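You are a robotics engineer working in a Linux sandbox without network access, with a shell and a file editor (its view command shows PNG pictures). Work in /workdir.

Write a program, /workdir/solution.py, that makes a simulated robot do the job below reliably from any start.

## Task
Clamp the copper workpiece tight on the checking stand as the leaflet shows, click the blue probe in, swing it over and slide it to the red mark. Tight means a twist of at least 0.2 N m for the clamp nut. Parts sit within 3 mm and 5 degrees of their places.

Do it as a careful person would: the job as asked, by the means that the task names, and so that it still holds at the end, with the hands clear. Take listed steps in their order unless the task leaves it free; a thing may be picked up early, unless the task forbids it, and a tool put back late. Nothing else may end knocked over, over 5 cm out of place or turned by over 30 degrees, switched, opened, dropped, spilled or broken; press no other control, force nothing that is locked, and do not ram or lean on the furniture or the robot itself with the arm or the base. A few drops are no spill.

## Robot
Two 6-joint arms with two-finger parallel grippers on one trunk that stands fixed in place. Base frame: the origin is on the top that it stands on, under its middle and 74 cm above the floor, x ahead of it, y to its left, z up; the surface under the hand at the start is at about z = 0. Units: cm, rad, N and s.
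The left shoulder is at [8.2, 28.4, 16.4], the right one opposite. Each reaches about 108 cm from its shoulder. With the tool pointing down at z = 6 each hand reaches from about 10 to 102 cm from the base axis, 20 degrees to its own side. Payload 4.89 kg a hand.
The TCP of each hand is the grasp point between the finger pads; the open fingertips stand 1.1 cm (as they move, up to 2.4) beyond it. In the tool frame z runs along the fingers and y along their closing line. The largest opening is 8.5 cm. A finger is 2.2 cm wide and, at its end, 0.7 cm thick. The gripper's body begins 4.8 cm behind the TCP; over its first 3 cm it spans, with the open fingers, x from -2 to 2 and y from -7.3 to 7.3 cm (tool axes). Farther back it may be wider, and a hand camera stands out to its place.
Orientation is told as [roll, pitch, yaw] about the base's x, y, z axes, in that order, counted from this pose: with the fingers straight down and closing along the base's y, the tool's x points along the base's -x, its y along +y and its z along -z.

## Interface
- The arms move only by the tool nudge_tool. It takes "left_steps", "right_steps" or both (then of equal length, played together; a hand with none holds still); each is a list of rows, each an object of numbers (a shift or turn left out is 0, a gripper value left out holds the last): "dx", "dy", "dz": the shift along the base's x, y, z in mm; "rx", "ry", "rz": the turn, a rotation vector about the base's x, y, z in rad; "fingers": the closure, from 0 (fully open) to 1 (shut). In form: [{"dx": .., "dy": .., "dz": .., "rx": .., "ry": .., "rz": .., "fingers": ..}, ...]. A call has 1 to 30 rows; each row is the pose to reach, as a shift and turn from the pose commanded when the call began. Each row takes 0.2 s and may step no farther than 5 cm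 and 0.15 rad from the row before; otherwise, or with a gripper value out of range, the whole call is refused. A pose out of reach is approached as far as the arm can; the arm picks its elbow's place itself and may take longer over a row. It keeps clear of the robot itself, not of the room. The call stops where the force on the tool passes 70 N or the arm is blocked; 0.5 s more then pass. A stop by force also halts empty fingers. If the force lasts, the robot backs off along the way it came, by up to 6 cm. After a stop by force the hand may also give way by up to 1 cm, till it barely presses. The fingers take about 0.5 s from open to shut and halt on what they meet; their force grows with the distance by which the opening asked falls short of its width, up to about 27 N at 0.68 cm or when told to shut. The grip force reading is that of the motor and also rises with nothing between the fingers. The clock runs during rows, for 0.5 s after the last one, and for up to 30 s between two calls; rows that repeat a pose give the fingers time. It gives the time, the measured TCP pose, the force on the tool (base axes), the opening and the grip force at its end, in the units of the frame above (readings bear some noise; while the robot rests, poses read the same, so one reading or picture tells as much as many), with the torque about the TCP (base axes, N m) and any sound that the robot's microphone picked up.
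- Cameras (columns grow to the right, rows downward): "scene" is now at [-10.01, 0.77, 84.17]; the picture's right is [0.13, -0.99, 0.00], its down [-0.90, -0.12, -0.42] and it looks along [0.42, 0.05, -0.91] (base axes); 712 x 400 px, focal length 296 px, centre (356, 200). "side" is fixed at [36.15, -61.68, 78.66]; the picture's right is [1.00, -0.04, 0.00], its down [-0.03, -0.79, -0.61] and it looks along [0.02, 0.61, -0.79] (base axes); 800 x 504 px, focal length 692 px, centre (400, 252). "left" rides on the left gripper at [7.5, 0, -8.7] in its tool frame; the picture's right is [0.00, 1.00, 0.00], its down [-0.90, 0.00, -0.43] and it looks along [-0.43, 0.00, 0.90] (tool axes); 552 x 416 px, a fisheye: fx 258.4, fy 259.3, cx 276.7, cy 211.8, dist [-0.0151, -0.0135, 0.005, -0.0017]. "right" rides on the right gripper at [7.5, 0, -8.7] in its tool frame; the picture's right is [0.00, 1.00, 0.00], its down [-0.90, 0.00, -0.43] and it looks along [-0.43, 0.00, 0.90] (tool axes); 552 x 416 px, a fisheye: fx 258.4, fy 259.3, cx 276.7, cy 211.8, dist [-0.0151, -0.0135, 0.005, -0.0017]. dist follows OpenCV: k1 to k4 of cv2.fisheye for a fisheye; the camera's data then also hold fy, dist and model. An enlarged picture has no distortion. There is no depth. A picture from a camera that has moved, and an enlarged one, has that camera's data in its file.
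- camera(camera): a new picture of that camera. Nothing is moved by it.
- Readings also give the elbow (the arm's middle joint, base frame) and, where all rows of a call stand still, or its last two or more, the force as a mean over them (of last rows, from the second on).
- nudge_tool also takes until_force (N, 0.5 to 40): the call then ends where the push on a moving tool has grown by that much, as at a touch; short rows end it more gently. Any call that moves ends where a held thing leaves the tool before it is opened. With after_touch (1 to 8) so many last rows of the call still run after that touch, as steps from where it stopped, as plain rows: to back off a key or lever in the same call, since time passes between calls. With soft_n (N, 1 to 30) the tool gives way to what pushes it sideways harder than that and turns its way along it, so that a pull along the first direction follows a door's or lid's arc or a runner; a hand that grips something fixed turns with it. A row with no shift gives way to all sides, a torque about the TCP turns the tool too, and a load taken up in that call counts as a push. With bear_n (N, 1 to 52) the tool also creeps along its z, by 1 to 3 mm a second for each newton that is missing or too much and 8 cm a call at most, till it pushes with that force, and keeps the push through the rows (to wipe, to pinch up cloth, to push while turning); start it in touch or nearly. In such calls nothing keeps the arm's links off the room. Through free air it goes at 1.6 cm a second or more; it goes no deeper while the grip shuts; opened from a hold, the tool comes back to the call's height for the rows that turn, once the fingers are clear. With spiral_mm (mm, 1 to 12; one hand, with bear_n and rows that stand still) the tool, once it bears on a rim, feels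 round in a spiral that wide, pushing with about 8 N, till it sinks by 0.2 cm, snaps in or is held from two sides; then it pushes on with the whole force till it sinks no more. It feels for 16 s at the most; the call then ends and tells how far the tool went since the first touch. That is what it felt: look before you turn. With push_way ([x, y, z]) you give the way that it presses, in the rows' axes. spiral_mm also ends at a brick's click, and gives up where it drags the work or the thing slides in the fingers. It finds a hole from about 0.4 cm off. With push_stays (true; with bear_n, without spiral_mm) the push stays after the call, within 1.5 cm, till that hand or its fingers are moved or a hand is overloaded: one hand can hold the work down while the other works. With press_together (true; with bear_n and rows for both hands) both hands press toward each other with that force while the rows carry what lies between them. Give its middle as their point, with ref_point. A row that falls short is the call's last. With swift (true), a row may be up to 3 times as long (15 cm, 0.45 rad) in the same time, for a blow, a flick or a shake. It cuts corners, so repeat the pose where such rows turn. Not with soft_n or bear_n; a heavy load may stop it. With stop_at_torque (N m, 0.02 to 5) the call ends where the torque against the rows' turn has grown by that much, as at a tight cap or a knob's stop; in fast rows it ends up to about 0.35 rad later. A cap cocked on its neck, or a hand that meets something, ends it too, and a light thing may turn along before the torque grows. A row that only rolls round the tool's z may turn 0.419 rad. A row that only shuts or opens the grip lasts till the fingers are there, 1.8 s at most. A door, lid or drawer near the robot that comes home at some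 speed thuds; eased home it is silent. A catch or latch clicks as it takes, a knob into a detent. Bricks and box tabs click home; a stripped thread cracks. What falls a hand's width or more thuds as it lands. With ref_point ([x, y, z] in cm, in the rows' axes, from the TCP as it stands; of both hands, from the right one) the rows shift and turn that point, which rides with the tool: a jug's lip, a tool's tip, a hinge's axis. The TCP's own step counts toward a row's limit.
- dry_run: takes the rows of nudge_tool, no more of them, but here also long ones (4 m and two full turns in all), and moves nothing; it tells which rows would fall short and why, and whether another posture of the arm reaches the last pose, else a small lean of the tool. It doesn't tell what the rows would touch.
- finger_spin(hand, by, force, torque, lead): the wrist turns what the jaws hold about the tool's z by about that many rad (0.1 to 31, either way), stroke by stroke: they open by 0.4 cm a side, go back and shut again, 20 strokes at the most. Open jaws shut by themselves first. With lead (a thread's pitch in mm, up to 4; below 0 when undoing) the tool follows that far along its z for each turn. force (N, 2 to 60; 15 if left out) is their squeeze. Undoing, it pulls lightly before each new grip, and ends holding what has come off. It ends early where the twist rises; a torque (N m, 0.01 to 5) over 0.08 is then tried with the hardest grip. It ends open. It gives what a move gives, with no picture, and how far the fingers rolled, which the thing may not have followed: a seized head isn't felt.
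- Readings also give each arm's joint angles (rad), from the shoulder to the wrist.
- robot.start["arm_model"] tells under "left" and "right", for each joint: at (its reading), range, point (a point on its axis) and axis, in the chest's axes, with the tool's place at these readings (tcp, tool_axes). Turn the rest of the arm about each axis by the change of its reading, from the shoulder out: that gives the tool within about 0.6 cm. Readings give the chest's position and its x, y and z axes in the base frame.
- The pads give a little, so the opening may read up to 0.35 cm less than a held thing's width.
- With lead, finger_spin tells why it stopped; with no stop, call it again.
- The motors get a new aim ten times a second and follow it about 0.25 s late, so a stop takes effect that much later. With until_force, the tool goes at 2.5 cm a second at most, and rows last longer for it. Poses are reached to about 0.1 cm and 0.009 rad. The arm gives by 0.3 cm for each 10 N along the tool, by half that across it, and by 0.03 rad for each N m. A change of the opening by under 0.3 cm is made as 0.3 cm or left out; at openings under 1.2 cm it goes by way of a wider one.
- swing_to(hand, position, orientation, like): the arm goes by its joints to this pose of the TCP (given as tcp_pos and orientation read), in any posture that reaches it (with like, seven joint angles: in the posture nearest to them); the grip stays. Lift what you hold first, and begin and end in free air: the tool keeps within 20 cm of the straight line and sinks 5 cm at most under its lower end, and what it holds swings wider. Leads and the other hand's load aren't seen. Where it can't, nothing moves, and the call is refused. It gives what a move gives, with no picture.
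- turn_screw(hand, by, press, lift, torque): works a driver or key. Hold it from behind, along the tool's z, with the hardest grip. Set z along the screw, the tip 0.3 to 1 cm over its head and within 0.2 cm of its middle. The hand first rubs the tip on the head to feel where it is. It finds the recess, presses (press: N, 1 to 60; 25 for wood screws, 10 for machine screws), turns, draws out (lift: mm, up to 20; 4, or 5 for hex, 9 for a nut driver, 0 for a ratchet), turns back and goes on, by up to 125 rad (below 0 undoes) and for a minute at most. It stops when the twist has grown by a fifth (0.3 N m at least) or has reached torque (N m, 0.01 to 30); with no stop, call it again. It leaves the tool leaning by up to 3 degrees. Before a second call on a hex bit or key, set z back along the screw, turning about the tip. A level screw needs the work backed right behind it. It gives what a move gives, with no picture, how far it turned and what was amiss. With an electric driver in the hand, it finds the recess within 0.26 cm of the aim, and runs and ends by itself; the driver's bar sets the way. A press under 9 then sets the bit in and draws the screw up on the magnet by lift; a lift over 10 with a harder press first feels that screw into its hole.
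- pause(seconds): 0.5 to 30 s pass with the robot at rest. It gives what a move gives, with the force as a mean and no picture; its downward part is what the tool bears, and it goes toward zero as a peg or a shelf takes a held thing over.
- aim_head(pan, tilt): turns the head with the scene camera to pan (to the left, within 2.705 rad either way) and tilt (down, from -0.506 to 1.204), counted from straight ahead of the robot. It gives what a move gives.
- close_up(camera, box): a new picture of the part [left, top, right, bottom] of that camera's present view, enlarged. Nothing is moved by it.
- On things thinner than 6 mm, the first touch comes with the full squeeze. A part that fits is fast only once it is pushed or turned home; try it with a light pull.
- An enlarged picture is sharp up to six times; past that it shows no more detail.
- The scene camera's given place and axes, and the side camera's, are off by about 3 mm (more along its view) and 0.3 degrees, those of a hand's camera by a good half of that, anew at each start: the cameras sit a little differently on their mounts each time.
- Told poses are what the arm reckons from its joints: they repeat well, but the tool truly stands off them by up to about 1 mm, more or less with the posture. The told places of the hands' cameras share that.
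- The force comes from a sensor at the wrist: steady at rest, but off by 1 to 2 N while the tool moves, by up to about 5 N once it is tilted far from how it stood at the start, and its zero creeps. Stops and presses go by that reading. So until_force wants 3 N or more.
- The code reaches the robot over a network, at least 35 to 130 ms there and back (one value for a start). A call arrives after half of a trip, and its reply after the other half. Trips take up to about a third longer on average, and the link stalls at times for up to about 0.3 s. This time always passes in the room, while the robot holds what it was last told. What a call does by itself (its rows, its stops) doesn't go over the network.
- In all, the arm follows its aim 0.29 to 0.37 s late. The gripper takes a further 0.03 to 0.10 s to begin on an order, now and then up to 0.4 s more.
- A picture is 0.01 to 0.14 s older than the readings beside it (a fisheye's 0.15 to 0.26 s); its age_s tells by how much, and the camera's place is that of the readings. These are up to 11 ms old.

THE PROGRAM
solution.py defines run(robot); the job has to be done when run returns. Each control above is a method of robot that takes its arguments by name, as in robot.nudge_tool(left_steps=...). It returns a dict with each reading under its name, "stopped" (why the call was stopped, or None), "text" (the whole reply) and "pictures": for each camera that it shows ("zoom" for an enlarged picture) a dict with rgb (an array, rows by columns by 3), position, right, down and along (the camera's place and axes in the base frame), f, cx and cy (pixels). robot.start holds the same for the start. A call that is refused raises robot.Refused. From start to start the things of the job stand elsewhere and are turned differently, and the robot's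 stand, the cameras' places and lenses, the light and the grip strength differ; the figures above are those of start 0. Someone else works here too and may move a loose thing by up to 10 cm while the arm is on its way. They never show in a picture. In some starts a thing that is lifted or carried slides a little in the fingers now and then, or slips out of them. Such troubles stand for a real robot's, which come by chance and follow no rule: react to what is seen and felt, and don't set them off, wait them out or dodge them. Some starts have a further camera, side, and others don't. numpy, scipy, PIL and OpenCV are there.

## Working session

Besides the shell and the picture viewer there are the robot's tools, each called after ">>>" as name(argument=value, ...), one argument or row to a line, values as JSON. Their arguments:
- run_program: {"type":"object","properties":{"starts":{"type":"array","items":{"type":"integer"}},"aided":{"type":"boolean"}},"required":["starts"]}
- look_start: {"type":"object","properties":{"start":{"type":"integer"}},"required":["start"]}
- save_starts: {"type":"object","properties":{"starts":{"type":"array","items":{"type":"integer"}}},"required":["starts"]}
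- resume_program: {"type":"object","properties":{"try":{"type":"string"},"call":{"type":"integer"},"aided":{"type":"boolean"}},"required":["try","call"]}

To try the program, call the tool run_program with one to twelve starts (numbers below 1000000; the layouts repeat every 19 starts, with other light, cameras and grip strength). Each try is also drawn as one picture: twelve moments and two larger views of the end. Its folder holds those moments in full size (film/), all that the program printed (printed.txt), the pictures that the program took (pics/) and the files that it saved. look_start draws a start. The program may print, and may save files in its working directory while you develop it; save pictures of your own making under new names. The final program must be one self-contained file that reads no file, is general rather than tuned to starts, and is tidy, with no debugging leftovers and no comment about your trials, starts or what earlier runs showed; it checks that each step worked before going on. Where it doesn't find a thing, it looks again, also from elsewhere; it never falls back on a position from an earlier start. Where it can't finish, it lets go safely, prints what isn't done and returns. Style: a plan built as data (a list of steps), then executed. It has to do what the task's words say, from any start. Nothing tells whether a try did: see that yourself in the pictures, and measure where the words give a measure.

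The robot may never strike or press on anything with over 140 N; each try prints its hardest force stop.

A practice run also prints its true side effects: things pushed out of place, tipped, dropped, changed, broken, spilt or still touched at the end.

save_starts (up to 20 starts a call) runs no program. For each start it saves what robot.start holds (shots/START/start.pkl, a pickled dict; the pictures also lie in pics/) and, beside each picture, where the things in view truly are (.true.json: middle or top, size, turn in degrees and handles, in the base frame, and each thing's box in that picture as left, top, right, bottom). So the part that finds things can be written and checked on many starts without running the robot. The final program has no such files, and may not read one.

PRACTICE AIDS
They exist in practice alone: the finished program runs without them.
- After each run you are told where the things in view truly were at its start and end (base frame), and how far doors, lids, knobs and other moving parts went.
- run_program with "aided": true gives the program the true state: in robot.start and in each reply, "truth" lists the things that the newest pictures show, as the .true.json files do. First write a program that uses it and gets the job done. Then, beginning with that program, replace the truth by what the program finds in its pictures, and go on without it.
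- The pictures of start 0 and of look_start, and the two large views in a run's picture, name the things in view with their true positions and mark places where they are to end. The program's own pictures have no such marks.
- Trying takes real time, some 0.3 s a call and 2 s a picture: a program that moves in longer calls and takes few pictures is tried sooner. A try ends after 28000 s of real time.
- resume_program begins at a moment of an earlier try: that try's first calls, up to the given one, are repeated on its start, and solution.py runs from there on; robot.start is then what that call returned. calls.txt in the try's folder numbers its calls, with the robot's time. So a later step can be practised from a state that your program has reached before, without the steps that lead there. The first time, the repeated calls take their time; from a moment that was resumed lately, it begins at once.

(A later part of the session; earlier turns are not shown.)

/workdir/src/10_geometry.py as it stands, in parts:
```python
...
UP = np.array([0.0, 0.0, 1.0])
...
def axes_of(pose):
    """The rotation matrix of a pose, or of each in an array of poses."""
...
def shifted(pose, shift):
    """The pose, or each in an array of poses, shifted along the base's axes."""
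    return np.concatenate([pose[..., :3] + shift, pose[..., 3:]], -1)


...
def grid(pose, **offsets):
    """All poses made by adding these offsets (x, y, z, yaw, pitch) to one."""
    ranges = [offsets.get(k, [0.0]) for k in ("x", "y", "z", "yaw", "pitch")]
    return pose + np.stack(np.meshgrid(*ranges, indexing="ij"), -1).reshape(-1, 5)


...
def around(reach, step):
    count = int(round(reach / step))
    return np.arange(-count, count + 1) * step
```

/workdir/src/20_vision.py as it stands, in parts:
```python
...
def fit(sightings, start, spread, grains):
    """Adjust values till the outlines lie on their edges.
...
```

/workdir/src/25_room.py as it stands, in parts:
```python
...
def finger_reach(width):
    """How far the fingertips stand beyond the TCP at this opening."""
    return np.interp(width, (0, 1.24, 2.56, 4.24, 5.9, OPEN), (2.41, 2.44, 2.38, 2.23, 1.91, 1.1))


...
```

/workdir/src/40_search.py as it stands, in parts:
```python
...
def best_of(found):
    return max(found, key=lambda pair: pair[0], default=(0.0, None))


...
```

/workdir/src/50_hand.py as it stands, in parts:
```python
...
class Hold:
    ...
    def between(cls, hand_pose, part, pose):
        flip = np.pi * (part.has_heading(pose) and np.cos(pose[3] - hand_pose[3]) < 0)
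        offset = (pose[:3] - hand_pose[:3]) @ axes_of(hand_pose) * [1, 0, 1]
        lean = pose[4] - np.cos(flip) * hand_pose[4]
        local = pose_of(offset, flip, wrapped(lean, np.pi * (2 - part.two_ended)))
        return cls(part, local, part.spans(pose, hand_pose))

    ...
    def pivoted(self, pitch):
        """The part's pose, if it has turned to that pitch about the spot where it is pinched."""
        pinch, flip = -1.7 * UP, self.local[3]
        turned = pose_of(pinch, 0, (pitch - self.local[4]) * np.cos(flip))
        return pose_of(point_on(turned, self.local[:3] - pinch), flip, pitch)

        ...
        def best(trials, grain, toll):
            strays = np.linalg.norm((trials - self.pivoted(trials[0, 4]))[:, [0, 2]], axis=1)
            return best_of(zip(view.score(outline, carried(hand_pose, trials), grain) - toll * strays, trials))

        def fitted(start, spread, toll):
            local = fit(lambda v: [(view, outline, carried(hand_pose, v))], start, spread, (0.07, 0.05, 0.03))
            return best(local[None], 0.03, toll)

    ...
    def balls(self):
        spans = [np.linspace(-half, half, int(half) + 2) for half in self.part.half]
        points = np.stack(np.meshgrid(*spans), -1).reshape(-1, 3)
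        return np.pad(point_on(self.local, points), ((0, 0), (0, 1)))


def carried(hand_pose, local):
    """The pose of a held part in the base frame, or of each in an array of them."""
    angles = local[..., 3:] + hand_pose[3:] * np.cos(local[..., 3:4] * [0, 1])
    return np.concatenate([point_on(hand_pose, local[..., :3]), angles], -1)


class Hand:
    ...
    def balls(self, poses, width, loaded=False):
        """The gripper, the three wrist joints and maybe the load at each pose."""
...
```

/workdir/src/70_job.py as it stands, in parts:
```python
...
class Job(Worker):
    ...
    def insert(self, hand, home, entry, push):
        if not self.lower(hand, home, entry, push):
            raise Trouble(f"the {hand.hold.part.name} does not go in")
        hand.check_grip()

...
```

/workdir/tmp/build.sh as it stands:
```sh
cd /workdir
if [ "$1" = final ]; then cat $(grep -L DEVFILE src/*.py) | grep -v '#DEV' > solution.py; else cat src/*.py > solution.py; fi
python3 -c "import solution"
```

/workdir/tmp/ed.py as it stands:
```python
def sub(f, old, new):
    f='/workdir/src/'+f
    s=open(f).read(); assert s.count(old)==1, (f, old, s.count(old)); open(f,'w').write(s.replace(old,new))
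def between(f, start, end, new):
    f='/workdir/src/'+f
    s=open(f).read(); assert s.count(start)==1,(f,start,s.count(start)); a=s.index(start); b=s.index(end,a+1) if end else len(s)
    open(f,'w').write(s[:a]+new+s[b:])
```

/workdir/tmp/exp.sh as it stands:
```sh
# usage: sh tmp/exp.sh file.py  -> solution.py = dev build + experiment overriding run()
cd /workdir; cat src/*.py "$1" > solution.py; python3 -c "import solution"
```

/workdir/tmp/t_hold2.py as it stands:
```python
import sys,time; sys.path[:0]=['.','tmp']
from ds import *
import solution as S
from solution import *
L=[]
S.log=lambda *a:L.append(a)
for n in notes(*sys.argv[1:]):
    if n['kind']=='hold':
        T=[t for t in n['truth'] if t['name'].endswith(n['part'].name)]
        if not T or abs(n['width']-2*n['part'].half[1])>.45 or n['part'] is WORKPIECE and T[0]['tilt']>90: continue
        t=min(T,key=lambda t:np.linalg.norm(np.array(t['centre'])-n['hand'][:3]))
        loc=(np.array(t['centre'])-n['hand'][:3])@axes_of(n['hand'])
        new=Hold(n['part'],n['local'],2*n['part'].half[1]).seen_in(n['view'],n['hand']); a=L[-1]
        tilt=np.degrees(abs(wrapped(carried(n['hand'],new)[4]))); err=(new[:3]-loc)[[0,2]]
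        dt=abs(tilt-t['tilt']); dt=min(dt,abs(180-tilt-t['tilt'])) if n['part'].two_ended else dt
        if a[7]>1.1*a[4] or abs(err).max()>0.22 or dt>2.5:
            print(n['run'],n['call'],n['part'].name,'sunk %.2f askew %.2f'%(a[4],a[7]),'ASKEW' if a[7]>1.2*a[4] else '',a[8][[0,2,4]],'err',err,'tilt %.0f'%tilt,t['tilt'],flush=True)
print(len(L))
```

View /workdir/tmp/m.png

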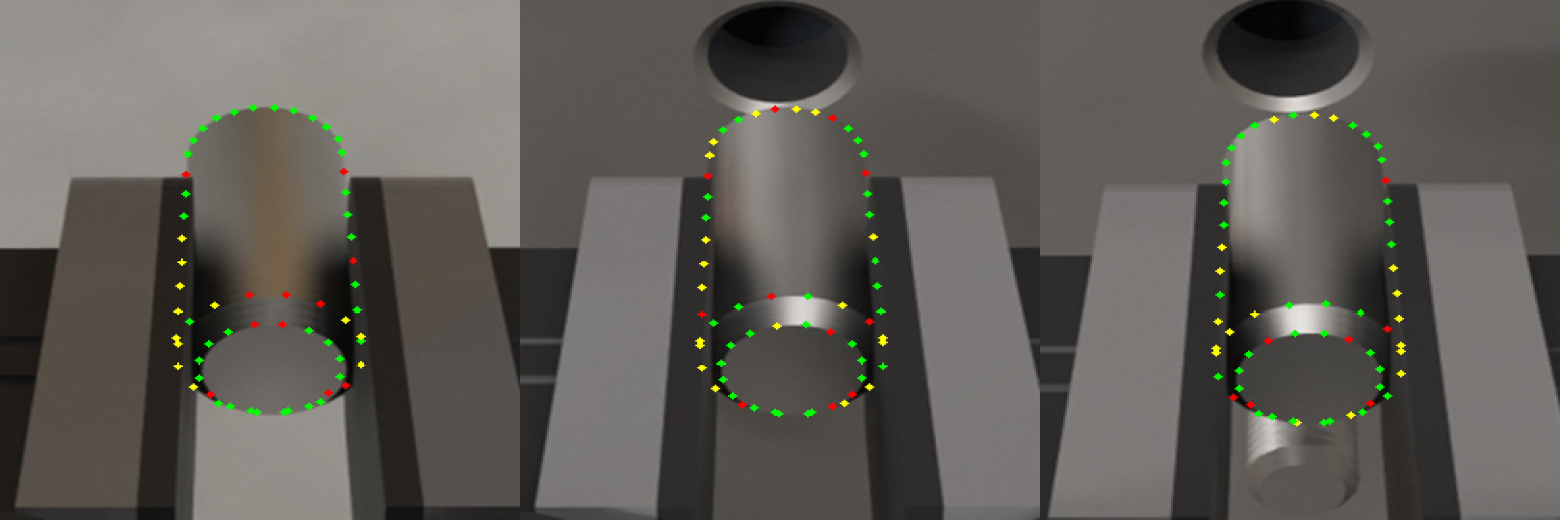

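```bash
cd /workdir; cat > tmp/e6.py <<'E'
import sys; sys.path.insert(0,'tmp')
from ed import *
between('50_hand.py','        def fitted(start, spread, toll):','        differs =','''        def fitted(start, spread, grains, toll):
            local = fit(lambda v: [(view, outline, carried(hand_pose, v))], start, spread, grains)
            return best(local[None], 0.03, toll)

        unmoved, down = grid(self.local, x=around(0.09, 0.03), y=around(0.18, 0.03)), -UP @ axes_of(hand_pose)
        gripped = self.balls()[:, 2].max() + finger_reach(self.span)
        dropped = np.vstack([shifted(unmoved, drop * down) for drop in np.arange(0, max(gripped, 0.1), 0.05)])
        score, sunk = fitted(best(dropped, 0.035, 0)[1], [0.05, 0.05, 0.15, 0, 0.005], (0.035, 0.03), 0)
        shifts = dict(x=around(1, 0.1), y=[0, sunk[1]], z=around(1.2, 0.1))
        trials = [best(grid(self.pivoted(pitch), **shifts), 0.06, 0.16)
                  for pitch in self.local[4] + around(0.6, 0.03)]
        trials.sort(key=lambda pair: -pair[0])
        rival, askew = best_of(fitted(start, [0.3, 0.05, 0.3, 0, 0.1], (0.07, 0.05, 0.03), 0.16)
                               for _, start in trials[:8])
''')
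E
python3 tmp/e6.py; sh tmp/build.sh
(OMP_NUM_THREADS=1 timeout 570 python3 tmp/t_hold2.py '049_*' '045_start20[0-5]' > tmp/o1.txt 2>&1 &  OMP_NUM_THREADS=1 timeout 570 python3 tmp/t_hold2.py '044_*' '043_*' '048_*' > tmp/o2.txt 2>&1; wait); cat tmp/o1.txt tmp/o2.txt
```

```text
049_start12 128 pin sunk 0.28 askew 0.62 ASKEW [ 0.75 -0.16 -0.25] err [ 0.02 -0.03] tilt 15 15
049_start12 140 pin sunk 0.31 askew 0.31  [ 0.    1.03 -0.41] err [-0.99  0.5 ] tilt 0 14
045_start200 190 washer sunk 0.77 askew 0.80  [ 0.19 -0.13 -0.06] err [0.05 0.01] tilt 0 3
045_start200 196 washer sunk 0.71 askew 0.71  [ 0.09 -0.28 -0.06] err [-0.02 -0.02] tilt 0 3
045_start200 227 nut sunk 0.59 askew 0.68  [-0.02  0.08  0.05] err [-0.04 -0.06] tilt 0 0
045_start201 219 washer sunk 0.59 askew 0.58  [-0.09  0.27  0.06] err [-0.01 -0.07] tilt 0 3
045_start201 224 washer sunk 0.73 askew 0.75  [ 0.1  -0.21 -0.06] err [ 0.04 -0.15] tilt 0 3
045_start203 213 washer sunk 0.77 askew 0.73  [ 0.05 -0.27 -0.01] err [ 0.23 -0.24] tilt 0 0
045_start203 324 nut sunk 0.59 askew 0.68  [-0.07  0.15  0.06] err [0.07 0.07] tilt 0 1
045_start203 335 nut sunk 0.73 askew 0.71  [-0.07  0.03 -0.02] err [-0.1   0.05] tilt 0 3
045_start203 408 nut sunk 0.63 askew 0.60  [ 0.11 -0.09  0.07] err [ 0.31 -0.4 ] tilt 180 180
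045_start203 416 nut sunk 0.54 askew 0.57  [ 0.12  0.   -0.12] err [ 0.31 -0.38] tilt 90 90
045_start204 191 washer sunk 0.72 askew 0.77  [ 0.21 -0.15 -0.07] err [ 0.13 -0.  ] tilt 0 3
045_start204 197 washer sunk 0.65 askew 0.68  [ 0.15 -0.35 -0.06] err [ 0.16 -0.15] tilt 0 3
045_start205 188 washer sunk 0.60 askew 0.57  [ 0.14 -0.04 -0.02] err [ 0.08 -0.08] tilt 0 3
045_start205 228 nut sunk 0.54 askew 0.60  [-0.06  0.06  0.04] err [-0.06 -0.03] tilt 0 3
98
044_start64 371 washer sunk 0.84 askew 0.87  [ 0.21 -0.23 -0.07] err [-0.08  0.09] tilt 0 179
044_start64 376 washer sunk 0.80 askew 0.73  [ 0.29 -0.37 -0.07] err [-0.09  0.06] tilt 1 180
043_start59 149 pin sunk 0.40 askew 0.75 ASKEW [-0.11 -0.08 -0.02] err [-0.1  -0.09] tilt 1 178
043_start61 79 pin sunk 0.72 askew 0.69  [ 0.09 -0.18  0.01] err [ 0.22 -0.14] tilt 0 1
043_start61 250 pin sunk 0.33 askew 0.36  [-0.02  0.39 -0.01] err [-0.98  0.51] tilt 0 15
043_start61 255 pin sunk 0.27 askew 0.70 ASKEW [ 1.11 -0.5  -0.26] err [ 0.12 -0.1 ] tilt 15 16
043_start61 383 workpiece sunk 0.41 askew 0.65 ASKEW [-0.09  1.07  0.17] err [0.11 0.05] tilt 10 10
92
```

```bash
cd /workdir; sh tmp/exp.sh tmp/x_slip.py; cat tmp/brief.sh
```

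```text
for d in "$@"; do echo "== $d"; grep -E "Setback|STOP|no approach|set down|spiral|look round|thud|pop|Not done|Traceback|Error" $d/log.txt | cut -c1-200 | head -${N:-30}; done
```

>>> run_program(
  starts=[59,62],
  aided=true,
)

```text
start 59: the program ran to its end; ended at 1213 s after 622 calls; force stops 0; side effects: none; picture: runs/050_start59/film.png
truly, at the start (base frame, cm): locating pin middle [20.2, -3.2, 1.5], turned 68.0 degrees; locating pin middle [29.3, -16.7, 1.5], turned 95.0 degrees; copper test workpiece middle [18.5, 14.2, 0.8], turned -24.0 degrees; clamp washer middle [44.5, 10.5, 2.1], turned -90.0 degrees; clamp nut middle [48.1, 20.5, 0.8], turned -152.0 degrees; gauging probe middle [27.0, -23.0, 6.6], turned -90.0 degrees; probe leaflet middle [57.9, -11.9, 13.3], turned -88.0 degrees; swing arm middle [42.3, -15.3, 8.0], turned to 80.0 degrees (shut 0.0, open 80.0); probe slide middle [40.9, -16.8, 7.9], slid to 0.0 (shut 0.0, open 4.2); notebook middle [60.0, 35.0, 0.7], turned -84.0 degrees
truly, at the end (base frame, cm): locating pin middle [33.5, -9.8, 2.9], turned 72.0 degrees; locating pin middle [30.4, -20.7, 0.5], turned 55.0 degrees; copper test workpiece middle [18.5, 14.2, 0.8], turned -24.0 degrees; clamp washer middle [44.5, 10.5, 2.1], turned -90.0 degrees; clamp nut middle [48.1, 20.5, 0.8], turned -152.0 degrees; gauging probe middle [27.0, -23.0, 6.6], turned -90.0 degrees; probe slide middle [40.9, -16.8, 7.9], slid to 0.0 (shut 0.0, open 4.2); swing arm middle [42.3, -15.3, 8.0], turned to 80.0 degrees (shut 0.0, open 80.0); probe leaflet middle [57.9, -11.9, 13.3], turned -88.0 degrees
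truly, parts that move: swing arm turns from 0 (shut) to 80 (open) degrees: 80 at the start, 80 to 80 on the way, 80 at the end; probe slide slides from 0 (shut) to 42 (open) mm: 0 at the start, 0 to 0 on the way, 0 at the end
Setback while trying to put in the first pin: dropped for a test.
Setback while trying to put in the first pin: dropped for a test.
Setback while trying to put in the first pin: the fingers did not get round the pin.
Setback while trying to put in the first pin: the fingers did not get round the pin.
Setback while trying to put in the first pin: the fingers did not get round the pin.
Setback while trying to put in the first pin: the fingers did not get round the pin.
Setback while trying to put in the first pin: the fingers did not get round the pin.
Setback while trying to put in the first pin: the fingers did not get round the pin.
Not done: put in the first pin; put in the second pin; lay the workpiece on the pins; put the washer on the stud; screw the nut on; tighten the nut; put the pro

start 62: the program ran to its end; ended at 2917 s after 1809 calls; force stops 0; side effects: none; picture: runs/050_start62/film.png
truly, at the start (base frame, cm): locating pin middle [36.0, 34.3, 1.5], turned 78.0 degrees; locating pin middle [27.8, 26.8, 1.5], turned -104.0 degrees; copper test workpiece middle [17.7, 6.1, 0.8], turned -111.0 degrees; clamp washer middle [39.5, 15.5, 2.1], turned -90.0 degrees; clamp nut middle [47.2, 17.9, 0.8], turned 7.0 degrees; gauging probe middle [22.0, -18.0, 6.6], turned -90.0 degrees; probe leaflet middle [52.8, -12.8, 13.3], turned -96.0 degrees; swing arm middle [37.3, -10.3, 8.0], turned to 80.0 degrees (shut 0.0, open 80.0); probe slide middle [35.9, -11.8, 7.9], slid to 0.0 (shut 0.0, open 4.2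); notebook middle [55.0, 40.0, 0.7], turned -84.0 degrees
truly, at the end (base frame, cm): locating pin middle [28.0, -5.3, 2.1], turned 64.0 degrees; locating pin middle [28.0, 4.3, 2.1], turned -172.0 degrees; copper test workpiece middle [18.0, -6.2, 5.7], turned 7.0 degrees; clamp washer middle [39.5, 15.5, 2.1], turned -90.0 degrees; clamp nut middle [47.2, 17.9, 0.8], turned 7.0 degrees; gauging probe middle [22.0, -18.0, 6.6], turned -90.0 degrees; probe leaflet middle [52.8, -12.8, 13.3], turned -96.0 degrees; probe slide middle [35.9, -11.8, 7.9], slid to 0.0 (shut 0.0, open 4.2); swing arm middle [37.3, -10.3, 8.0], turned to 80.0 degrees (shut 0.0, open 80.0)
truly, parts that move: swing arm turns from 0 (shut) to 80 (open) degrees: 80 at the start, 80 to 80 on the way, 80 at the end; probe slide slides from 0 (shut) to 42 (open) mm: 0 at the start, 0 to 0 on the way, 0 at the end
Setback while trying to put in the first pin: dropped for a test.
Setback while trying to put in the first pin: the fingers did not get round the pin.
Setback while trying to put in the first pin: dropped for a test.
Setback while trying to lay the workpiece on the pins: dropped for a test.
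Setback while trying to lay the workpiece on the pins: the workpiece cannot be held straight over its place.
Setback while trying to lay the workpiece on the pins: the workpiece cannot be held straight over its place.
Setback while trying to lay the workpiece on the pins: the workpiece cannot be held straight over its place.
Setback while trying to lay the workpiece on the pins: the workpiece cannot be held straight over its place.
Setback while trying to lay the workpiece on the pins: the workpiece cannot be held straight over its place.
Setback while trying to lay the workpiece on the pins: the workpiece cannot be held straight over its place.
Setback while trying to lay the workpiece on the pins: the workpiece cannot be held straight over its place.
Not done: lay the workpiece on the pins; put the washer on the stud; screw the nut on; tighten the nut; put the probe in its socket; see that the probe has clic
```

```bash
cd /workdir; for s in 59 62; do echo == $s; grep "DROP\|Setback\|Done\|examine\|set down\|Not done\|STOP" runs/050_start$s/log.txt | cut -c1-150 ; done
```

```text
== 59
[46 67] Done: find the checking stand.
[70 122] examine pin 0.45 [20.19 -3.28  1.5   0.    0.  ] [-0.02  0.03  0.    0.    0.  ] [([20.2, -3.2, 1.5], 68.0, 0), ([29.3, -16.7, 1.5], 95.0, 0)
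[84 148] =========== DROP pin [ 32.95 -10.37   8.25   0.     0.01] 9 10
[88 153] Setback while trying to put in the first pin: dropped for a test.
[132 236] examine pin 1.01 [ 29.37 -16.75   1.5    0.     0.  ] [0.04 0.06 0.   0.   0.  ] [([33.2, -10.0, 3.0], 71.0, 17), ([29.3, -16.7, 1.5], 95.0,
[146 260] =========== DROP pin [ 32.96 -10.36   8.2    0.4   -0.  ] 7 7
[150 265] Setback while trying to put in the first pin: dropped for a test.
[205 368] examine pin 0.67 [ 30.79 -20.3    2.1   -0.69   1.57] [ 0.56 -0.01  0.    0.02  0.  ] [([33.5, -9.8, 2.9], 72.0, 38), ([30.4, -20.7, 0.5], 5
[221 399] examine pin 0.69 [ 30.77 -20.34   2.1   -0.61   1.57] [-0.02 -0.03  0.    0.08  0.  ] [([33.5, -9.8, 2.9], 72.0, 38), ([30.4, -20.7, 0.5], 5
[229 415] Setback while trying to put in the first pin: the fingers did not get round the pin.
[270 499] examine pin 0.72 [ 30.93 -20.16   2.1   -0.61   1.57] [0.68 0.54 0.   0.1  0.  ] [([33.5, -9.8, 2.9], 72.0, 38), ([30.4, -20.7, 0.5], 55.0, 
[286 529] examine pin 0.72 [ 30.8  -20.22   2.1   -0.62   1.57] [-0.13 -0.06  0.   -0.01  0.  ] [([33.5, -9.8, 2.9], 72.0, 38), ([30.4, -20.7, 0.5], 5
[294 545] Setback while trying to put in the first pin: the fingers did not get round the pin.
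[333 630] examine pin 0.65 [ 30.76 -20.34   2.1   -0.63   1.57] [0.56 0.41 0.   0.02 0.  ] [([33.5, -9.8, 2.9], 72.0, 38), ([30.4, -20.7, 0.5], 55.0, 
[347 657] examine pin 0.68 [ 30.72 -20.31   2.1   -0.73   1.57] [-0.05  0.03  0.   -0.09  0.  ] [([33.5, -9.8, 2.9], 72.0, 38), ([30.4, -20.7, 0.5], 5
[355 674] Setback while trying to put in the first pin: the fingers did not get round the pin.
[394 755] examine pin 0.64 [ 30.69 -20.37   2.1   -0.72   1.57] [ 0.51  0.38  0.   -0.11  0.  ] [([33.5, -9.8, 2.9], 72.0, 38), ([30.4, -20.7, 0.5], 5
[408 783] examine pin 0.79 [ 30.8  -20.4    2.1   -0.61   1.57] [ 0.11 -0.03  0.    0.12  0.  ] [([33.5, -9.8, 2.9], 72.0, 38), ([30.4, -20.7, 0.5], 5
[416 799] Setback while trying to put in the first pin: the fingers did not get round the pin.
[452 871] examine pin 0.61 [ 30.67 -20.32   2.1   -0.71   1.57] [ 0.49  0.47  0.   -0.07  0.  ] [([33.5, -9.8, 2.9], 72.0, 38), ([30.4, -20.7, 0.5], 5
[463 893] examine pin 0.73 [ 30.49 -20.21   2.1   -0.6    1.57] [-0.17  0.11  0.    0.11  0.  ] [([33.5, -9.8, 2.9], 72.0, 38), ([30.4, -20.7, 0.5], 5
[471 909] Setback while trying to put in the first pin: the fingers did not get round the pin.
[507 987] examine pin 0.63 [ 30.8  -20.32   2.1   -0.62   1.57] [0.63 0.44 0.   0.03 0.  ] [([33.5, -9.8, 2.9], 72.0, 38), ([30.4, -20.7, 0.5], 55.0, 
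[518 1007] examine pin 0.53 [ 30.43 -21.35   2.1   -0.61   1.57] [-0.37 -1.02  0.    0.    0.  ] [([33.5, -9.8, 2.9], 72.0, 38), ([30.4, -20.7, 0.5], 
[529 1029] examine pin 0.62 [ 31.04 -20.55   2.1   -0.68   1.57] [ 0.61  0.79  0.   -0.06  0.  ] [([33.5, -9.8, 2.9], 72.0, 38), ([30.4, -20.7, 0.5], 
[540 1050] examine pin 0.5 [ 30.19 -21.23   2.1   -0.61   1.57] [-0.86 -0.67  0.    0.07  0.  ] [([33.5, -9.8, 2.9], 72.0, 38), ([30.4, -20.7, 0.5], 5
[551 1072] examine pin 0.62 [ 31.01 -20.51   2.1   -0.68   1.57] [ 0.83  0.72  0.   -0.07  0.  ] [([33.5, -9.8, 2.9], 72.0, 38), ([30.4, -20.7, 0.5], 
[562 1093] examine pin 0.48 [ 30.22 -21.21   2.1   -0.61   1.57] [-0.79 -0.71  0.    0.07  0.  ] [([33.5, -9.8, 2.9], 72.0, 38), ([30.4, -20.7, 0.5], 
[573 1115] examine pin 0.65 [ 31.13 -20.44   2.1   -0.61   1.57] [ 0.91  0.78  0.   -0.    0.  ] [([33.5, -9.8, 2.9], 72.0, 38), ([30.4, -20.7, 0.5], 
[584 1136] examine pin 0.53 [ 30.46 -21.36   2.1   -0.62   1.57] [-0.67 -0.93  0.   -0.01  0.  ] [([33.5, -9.8, 2.9], 72.0, 38), ([30.4, -20.7, 0.5], 
[595 1159] examine pin 0.63 [ 31.06 -20.57   2.1   -0.7    1.57] [ 0.6   0.79  0.   -0.08  0.  ] [([33.5, -9.8, 2.9], 72.0, 38), ([30.4, -20.7, 0.5], 
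[606 1182] examine pin 0.74 [ 31.06 -20.37   2.1   -0.68   1.57] [-0.    0.2   0.    0.02  0.  ] [([33.5, -9.8, 2.9], 72.0, 38), ([30.4, -20.7, 0.5], 
[614 1199] Setback while trying to put in the first pin: the fingers did not get round the pin.
[622 1213] Done: clear the hands.
[622 1213] Not done: put in the first pin; put in the second pin; lay the workpiece on the pins; put the washer on the stud; screw the nut on; tighten
== 62
[45 70] Done: find the checking stand.
[68 110] examine pin 0.79 [35.91 34.32  1.5   0.    0.  ] [0.05 0.14 0.   0.   0.  ] [([36.0, 34.3, 1.5], 78.0, 0), ([27.8, 26.8, 1.5], -104.0, 0)]
[82 136] =========== DROP pin [31.14 11.02 11.28 -0.   -0.  ] 13 23
[86 140] Setback while trying to put in the first pin: dropped for a test.
[117 211] examine pin 0.84 [29.13 14.07  0.5   0.23  1.57] [ 0.04 -0.21  0.   -0.01  0.  ] [([29.2, 14.2, 0.5], -76.0, 90), ([27.8, 26.8, 1.5], -104.0
[127 230] Setback while trying to put in the first pin: the fingers did not get round the pin.
[159 303] examine pin 0.96 [28.88 20.53  0.5  -0.27  1.57] [ 0.04 -0.02  0.    0.    0.  ] [([28.9, 20.5, 0.5], 74.0, 90), ([27.8, 26.8, 1.5], -104.0,
[194 366] set down [18.02 -8.01  1.5  -1.17  0.  ] [-1.  -2.   0.2]
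[206 386] examine pin 0.69 [17.97 -8.04  1.5   0.    0.  ] [-0.05 -0.03  0.    1.17  0.  ] [([18.0, -8.0, 1.5], 48.0, 180), ([27.8, 26.8, 1.5], -104.0
[220 411] =========== DROP pin [27.87 -5.22  8.35  0.01 -0.  ] 9 9
[224 416] Setback while trying to put in the first pin: dropped for a test.
[232 424] Done: put in the first pin.
[253 460] examine pin 0.72 [27.76 26.89  1.5   0.    0.  ] [0.06 0.16 0.   0.   0.  ] [([28.0, -5.3, 2.1], 64.0, 180), ([27.8, 26.8, 1.5], -104.0, 0)]
[282 508] Done: put in the second pin.
[288 514] examine workpiece 0.84 [17.67  6.08  0.8  -1.93  0.  ] [ 0.09  0.06  0.   -6.29  0.  ] [([17.7, 6.1, 0.8], -111.0, 0)]
[302 545] =========== DROP workpiece [23.85  2.18  8.88 -1.72 -0.01] 6 10
[306 549] Setback while trying to lay the workpiece on the pins: dropped for a test.
[351 618] examine workpiece 0.73 [19.07  3.48  0.75  1.13  3.2 ] [-0.04 -0.1   0.    0.    0.  ] [([19.2, 3.6, 0.8], -115.0, 176)]
[378 673] set down [18.02 -6.01  5.53  4.71  1.57] [-1.8 -2.1 -5. ]
[390 691] examine workpiece 0.58 [18.   -5.89  5.7   4.7   1.57] [-0.02  0.13  0.   -0.01  0.  ] [([18.0, -5.9, 5.7], 6.0, 90)]
[415 736] set down [17.98 -5.93  5.53  4.71  1.57] [ 0.6  1.  -2.6]
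[423 744] examine workpiece 0.57 [17.95 -6.06  5.7  -1.58  1.57] [-0.03 -0.12  0.   -6.29  0.  ] [([18.0, -6.1, 5.7], 7.0, 90)]
[446 788] set down [17.97 -6.03  5.5   4.71  1.57] [ 0.4  0.8 -5. ]
[454 795] examine workpiece 0.57 [17.93 -6.13  5.7  -1.56  1.57] [-0.04 -0.1   0.   -6.28  0.  ] [([18.0, -6.2, 5.7], 7.0, 90)]
[479 840] set down [17.97 -5.99  5.52  4.72  1.57] [ 0.2  0.8 -3.1]
[489 850] examine workpiece 0.57 [17.94 -6.15  5.7  -1.58  1.57] [-0.03 -0.16  0.   -6.29  0.  ] [([18.0, -6.2, 5.7], 6.0, 90)]
[511 891] set down [18.04 -6.    5.48  4.71  1.57] [ 0.2  0.6 -3. ]
[520 899] examine workpiece 0.58 [17.98 -6.08  5.7   4.71  1.57] [-0.06 -0.08  0.   -0.    0.  ] [([18.0, -6.1, 5.7], 4.0, 90)]
[545 946] set down [18.02 -6.    5.51  4.71  1.56] [-0.2  0.5 -3. ]
[547 949] Setback while trying to lay the workpiece on the pins: the workpiece cannot be held straight over its place.
[556 958] examine workpiece 0.57 [17.97 -6.14  5.7   4.71  1.57] [-0.05 -0.14  0.   -0.    0.  ] [([18.0, -6.2, 5.7], 6.0, 90)]
[582 1003] set down [18.02 -6.04  5.57  4.72  1.57] [ 0.7  1.5 -5.1]
[592 1012] examine workpiece 0.57 [17.98 -6.1   5.7   4.72  1.57] [-0.04 -0.06  0.    0.01  0.  ] [([18.0, -6.1, 5.7], 7.0, 90)]
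[617 1058] set down [17.95 -6.01  5.48  4.71  1.57] [ 0.2  1.3 -3.2]
[627 1067] examine workpiece 0.57 [17.95 -6.08  5.7   4.7   1.57] [ 0.   -0.07  0.   -0.01  0.  ] [([18.0, -6.1, 5.7], 6.0, 90)]
[653 1114] set down [18.02 -5.99  5.49  4.71  1.57] [ 0.3  0.9 -2.6]
[662 1122] examine workpiece 0.56 [17.93 -6.13  5.7   4.71  1.57] [-0.09 -0.14  0.    0.    0.  ] [([18.0, -6.1, 5.7], 5.0, 90)]
[688 1170] set down [17.98 -5.99  5.53  4.71  1.57] [ 0.5  0.8 -5.5]
[698 1180] examine workpiece 0.56 [18.04 -6.07  5.7   4.71  1.57] [ 0.06 -0.08  0.    0.    0.  ] [([18.1, -6.1, 5.7], 6.0, 90)]
[720 1220] set down [17.99 -6.02  5.52  4.72  1.57] [ 0.2  1.3 -3.2]
[730 1230] examine workpiece 0.56 [17.95 -6.13  5.7   4.71  1.57] [-0.04 -0.11  0.   -0.01  0.  ] [([18.0, -6.1, 5.7], 7.0, 90)]
[756 1274] set down [17.92 -6.01  5.55  4.72  1.57] [ 0.6  1.4 -5.1]
[758 1277] Setback while trying to lay the workpiece on the pins: the workpiece cannot be held straight over its place.
[767 1286] examine workpiece 0.56 [17.96 -6.13  5.7   4.72  1.57] [ 0.04 -0.12  0.   -0.    0.  ] [([18.0, -6.1, 5.7], 7.0, 90)]
[793 1332] set down [18.04 -6.03  5.46  4.72  1.57] [ 0.6  0.6 -5.7]
[803 1342] examine workpiece 0.58 [17.98 -6.17  5.7  -1.57  1.57] [-0.06 -0.14  0.   -6.29  0.  ] [([18.0, -6.2, 5.7], 7.0, 90)]
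[828 1386] set down [18.02 -5.92  5.48  4.72  1.57] [ 1.2  1.4 -3.3]
[838 1396] examine workpiece 0.56 [17.97 -6.06  5.7  -1.57  1.57] [-0.05 -0.14  0.   -6.29  0.  ] [([18.0, -6.1, 5.7], 7.0, 90)]
[865 1442] set down [18.03 -6.07  5.54  4.71  1.57] [ 0.5  0.8 -5.4]
[875 1452] examine workpiece 0.57 [17.99 -6.17  5.7   4.71  1.57] [-0.04 -0.1   0.   -0.    0.  ] [([18.0, -6.2, 5.7], 7.0, 90)]
[900 1496] set down [18.03 -6.03  5.51  4.71  1.57] [ 1.2  1.2 -2.9]
[910 1505] examine workpiece 0.57 [18.   -6.17  5.7   4.71  1.57] [-0.02 -0.14  0.   -0.01  0.  ] [([18.0, -6.2, 5.7], 7.0, 90)]
[935 1551] set down [18.   -5.97  5.48  4.71  1.57] [ 0.6  1.  -2.7]
[944 1559] examine workpiece 0.58 [17.94 -6.11  5.7   4.71  1.57] [-0.06 -0.14  0.   -0.    0.  ] [([18.0, -6.1, 5.7], 7.0, 90)]
[970 1604] set down [17.98 -5.99  5.54  4.72  1.58] [ 0.3  1.  -5.1]
[972 1606] Setback while trying to lay the workpiece on the pins: the workpiece cannot be held straight over its place.
[981 1615] examine workpiece 0.59 [18.   -6.07  5.7   4.71  1.57] [ 0.02 -0.08  0.   -0.    0.  ] [([18.0, -6.1, 5.7], 7.0, 90)]
[1006 1659] set down [17.99 -6.02  5.51  4.71  1.57] [ 1.4  0.7 -3. ]
[1016 1669] examine workpiece 0.58 [17.94 -6.16  5.7  -1.58  1.57] [-0.05 -0.14  0.   -6.29  0.  ] [([18.0, -6.2, 5.7], 7.0, 90)]
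[1042 1718] set down [18.   -6.02  5.57  4.72  1.57] [ 1.2  0.5 -4.6]
[1052 1727] examine workpiece 0.57 [17.97 -6.15  5.7  -1.57  1.57] [-0.03 -0.13  0.   -6.29  0.  ] [([18.0, -6.2, 5.7], 7.0, 90)]
[1079 1774] set down [17.96 -5.96  5.53  4.71  1.57] [ 0.4  0.8 -4.9]
[1089 1784] examine workpiece 0.56 [17.86 -6.12  5.7   4.7   1.57] [-0.1  -0.17  0.   -0.01  0.  ] [([17.9, -6.1, 5.7], 6.0, 90)]
[1110 1826] set down [18.   -6.01  5.47  4.71  1.57] [ 1.3  0.4 -2.2]
[1120 1835] examine workpiece 0.58 [17.96 -6.1   5.7   4.71  1.57] [-0.04 -0.1   0.   -0.    0.  ] [([18.0, -6.1, 5.7], 7.0, 90)]
[1146 1881] set down [17.97 -5.98  5.54  4.71  1.57] [ 0.4  1.1 -2.1]
[1156 1891] examine workpiece 0.57 [17.93 -6.05  5.7   4.71  1.57] [-0.04 -0.08  0.   -0.    0.  ] [([17.9, -6.1, 5.7], 7.0, 90)]
[1181 1936] set down [18.02 -6.    5.56  4.71  1.58] [ 1.   0.1 -2.4]
[1183 1939] Setback while trying to lay the workpiece on the pins: the workpiece cannot be held straight over its place.
[1192 1948] examine workpiece 0.58 [18.05 -6.06  5.7   4.69  1.57] [ 0.03 -0.06  0.   -0.01  0.  ] [([18.1, -6.1, 5.7], 6.0, 90)]
[1218 1992] set down [18.01 -5.99  5.51  4.72  1.57] [-0.3  0.4 -4.4]
[1227 2000] examine workpiece 0.56 [17.93 -6.1   5.7   4.73  1.57] [-0.08 -0.11  0.    0.01  0.  ] [([18.0, -6.1, 5.7], 7.0, 90)]
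[1254 2050] set down [17.97 -5.94  5.51  4.71  1.57] [ 0.   0.9 -3.8]
[1264 2060] examine workpiece 0.57 [17.92 -6.06  5.7   4.7   1.57] [-0.05 -0.12  0.   -0.01  0.  ] [([18.0, -6.1, 5.7], 8.0, 90)]
[1289 2103] set down [18.02 -6.02  5.53  4.72  1.57] [ 1.   1.5 -3. ]
[1299 2112] examine workpiece 0.57 [17.97 -6.14  5.7  -1.57  1.57] [-0.05 -0.12  0.   -6.29  0.  ] [([18.0, -6.2, 5.7], 7.0, 90)]
[1324 2156] set down [17.98 -5.98  5.53  4.71  1.57] [ 1.2  0.9 -2.8]
[1334 2165] examine workpiece 0.56 [17.96 -6.08  5.7   4.7   1.57] [-0.02 -0.1   0.   -0.01  0.  ] [([18.0, -6.1, 5.7], 6.0, 90)]
[1359 2210] set down [17.98 -6.05  5.53  4.71  1.58] [ 0.5  1.3 -2.5]
[1369 2218] examine workpiece 0.57 [17.93 -6.16  5.7   4.71  1.57] [-0.05 -0.11  0.   -0.    0.  ] [([18.0, -6.2, 5.7], 7.0, 90)]
[1394 2263] set down [17.94 -6.02  5.56  4.72  1.57] [ 0.8  0.5 -2.3]
[1396 2266] Setback while trying to lay the workpiece on the pins: the workpiece cannot be held straight over its place.
[1405 2275] examine workpiece 0.58 [17.88 -6.13  5.7   4.7   1.57] [-0.06 -0.11  0.   -0.01  0.  ] [([17.9, -6.2, 5.7], 7.0, 90)]
[1431 2319] set down [18.02 -5.98  5.54  4.72  1.58] [ 1.1  0.1 -4. ]
[1441 2328] examine workpiece 0.58 [18.01 -6.05  5.7  -1.57  1.57] [-0.01 -0.07  0.   -6.29  0.  ] [([18.0, -6.1, 5.7], 12.0, 90)]
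[1463 2369] set down [18.08 -6.02  5.48  4.72  1.57] [ 0.6  0.6 -2.8]
[1473 2378] examine workpiece 0.56 [17.98 -6.15  5.7   4.72  1.57] [-0.1  -0.13  0.    0.01  0.  ] [([18.0, -6.2, 5.7], 7.0, 90)]
[1498 2423] set down [18.05 -6.04  5.57  4.72  1.56] [ 1.   0.3 -2.7]
[1505 2430] examine workpiece 0.58 [18.08 -6.15  5.7   4.72  1.57] [ 0.03 -0.11  0.   -0.    0.  ] [([18.1, -6.2, 5.7], 7.0, 90)]
[1530 2473] set down [17.97 -6.04  5.51  4.71  1.57] [ 0.5  0.  -4.4]
[1540 2482] examine workpiece 0.58 [17.96 -6.11  5.7   4.69  1.57] [-0.01 -0.07  0.   -0.01  0.  ] [([18.0, -6.1, 5.7], 11.0, 90)]
[1565 2527] set down [17.98 -5.97  5.52  4.72  1.57] [ 0.5  0.1 -2.5]
[1574 2535] examine workpiece 0.56 [17.96 -6.05  5.7  -1.57  1.57] [-0.02 -0.08  0.   -6.28  0.  ] [([18.0, -6.1, 5.7], 7.0, 90)]
[1601 2580] set down [17.99 -5.98  5.54  4.71  1.57] [ 0.8  0.4 -4.4]
[1603 2583] Setback while trying to lay the workpiece on the pins: the workpiece cannot be held straight over its place.
[1612 2592] examine workpiece 0.57 [17.93 -6.08  5.7  -1.59  1.57] [-0.06 -0.1   0.   -6.3   0.  ] [([18.0, -6.1, 5.7], 6.0, 90)]
[1637 2637] set down [17.98 -6.01  5.47  4.71  1.57] [ 0.8  0.6 -2.4]
[1644 2643] examine workpiece 0.56 [17.93 -6.13  5.7  -1.58  1.57] [-0.05 -0.12  0.   -6.29  0.  ] [([17.9, -6.1, 5.7], 6.0, 90)]
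[1667 2687] set down [17.99 -6.    5.5   4.72  1.57] [ 0.4  0.9 -2.6]
[1676 2695] examine workpiece 0.55 [17.97 -6.11  5.7   4.71  1.57] [-0.02 -0.11  0.   -0.    0.  ] [([18.0, -6.1, 5.7], 7.0, 90)]
[1698 2738] set down [18.02 -5.98  5.5   4.72  1.57] [ 0.7  1.1 -2.1]
[1708 2747] examine workpiece 0.59 [17.97 -6.1   5.7  -1.57  1.57] [-0.05 -0.12  0.   -6.29  0.  ] [([18.0, -6.1, 5.7], 7.0, 90)]
[1731 2790] set down [18.03 -6.    5.55  4.71  1.57] [ 0.8  1.5 -2.4]
[1741 2800] examine workpiece 0.58 [18.07 -6.12  5.7   4.71  1.57] [ 0.04 -0.12  0.   -0.    0.  ] [([18.1, -6.1, 5.7], 7.0, 90)]
[1767 2846] set down [18.01 -6.04  5.53  4.71  1.57] [-0.4  1.4 -2.6]
[1774 2852] examine workpiece 0.58 [18.02 -6.08  5.7   4.71  1.57] [ 0.01 -0.05  0.   -0.01  0.  ] [([18.0, -6.1, 5.7], 7.0, 90)]
[1799 2901] set down [17.97 -6.06  5.52  4.71  1.57] [ 0.   0.5 -2.8]
[1801 2904] Setback while trying to lay the workpiece on the pins: the workpiece cannot be held straight over its place.
[1809 2917] Done: clear the hands.
[1809 2917] Not done: lay the workpiece on the pins; put the washer on the stud; screw the nut on; tighten the nut; put the probe in its socket; see t
```

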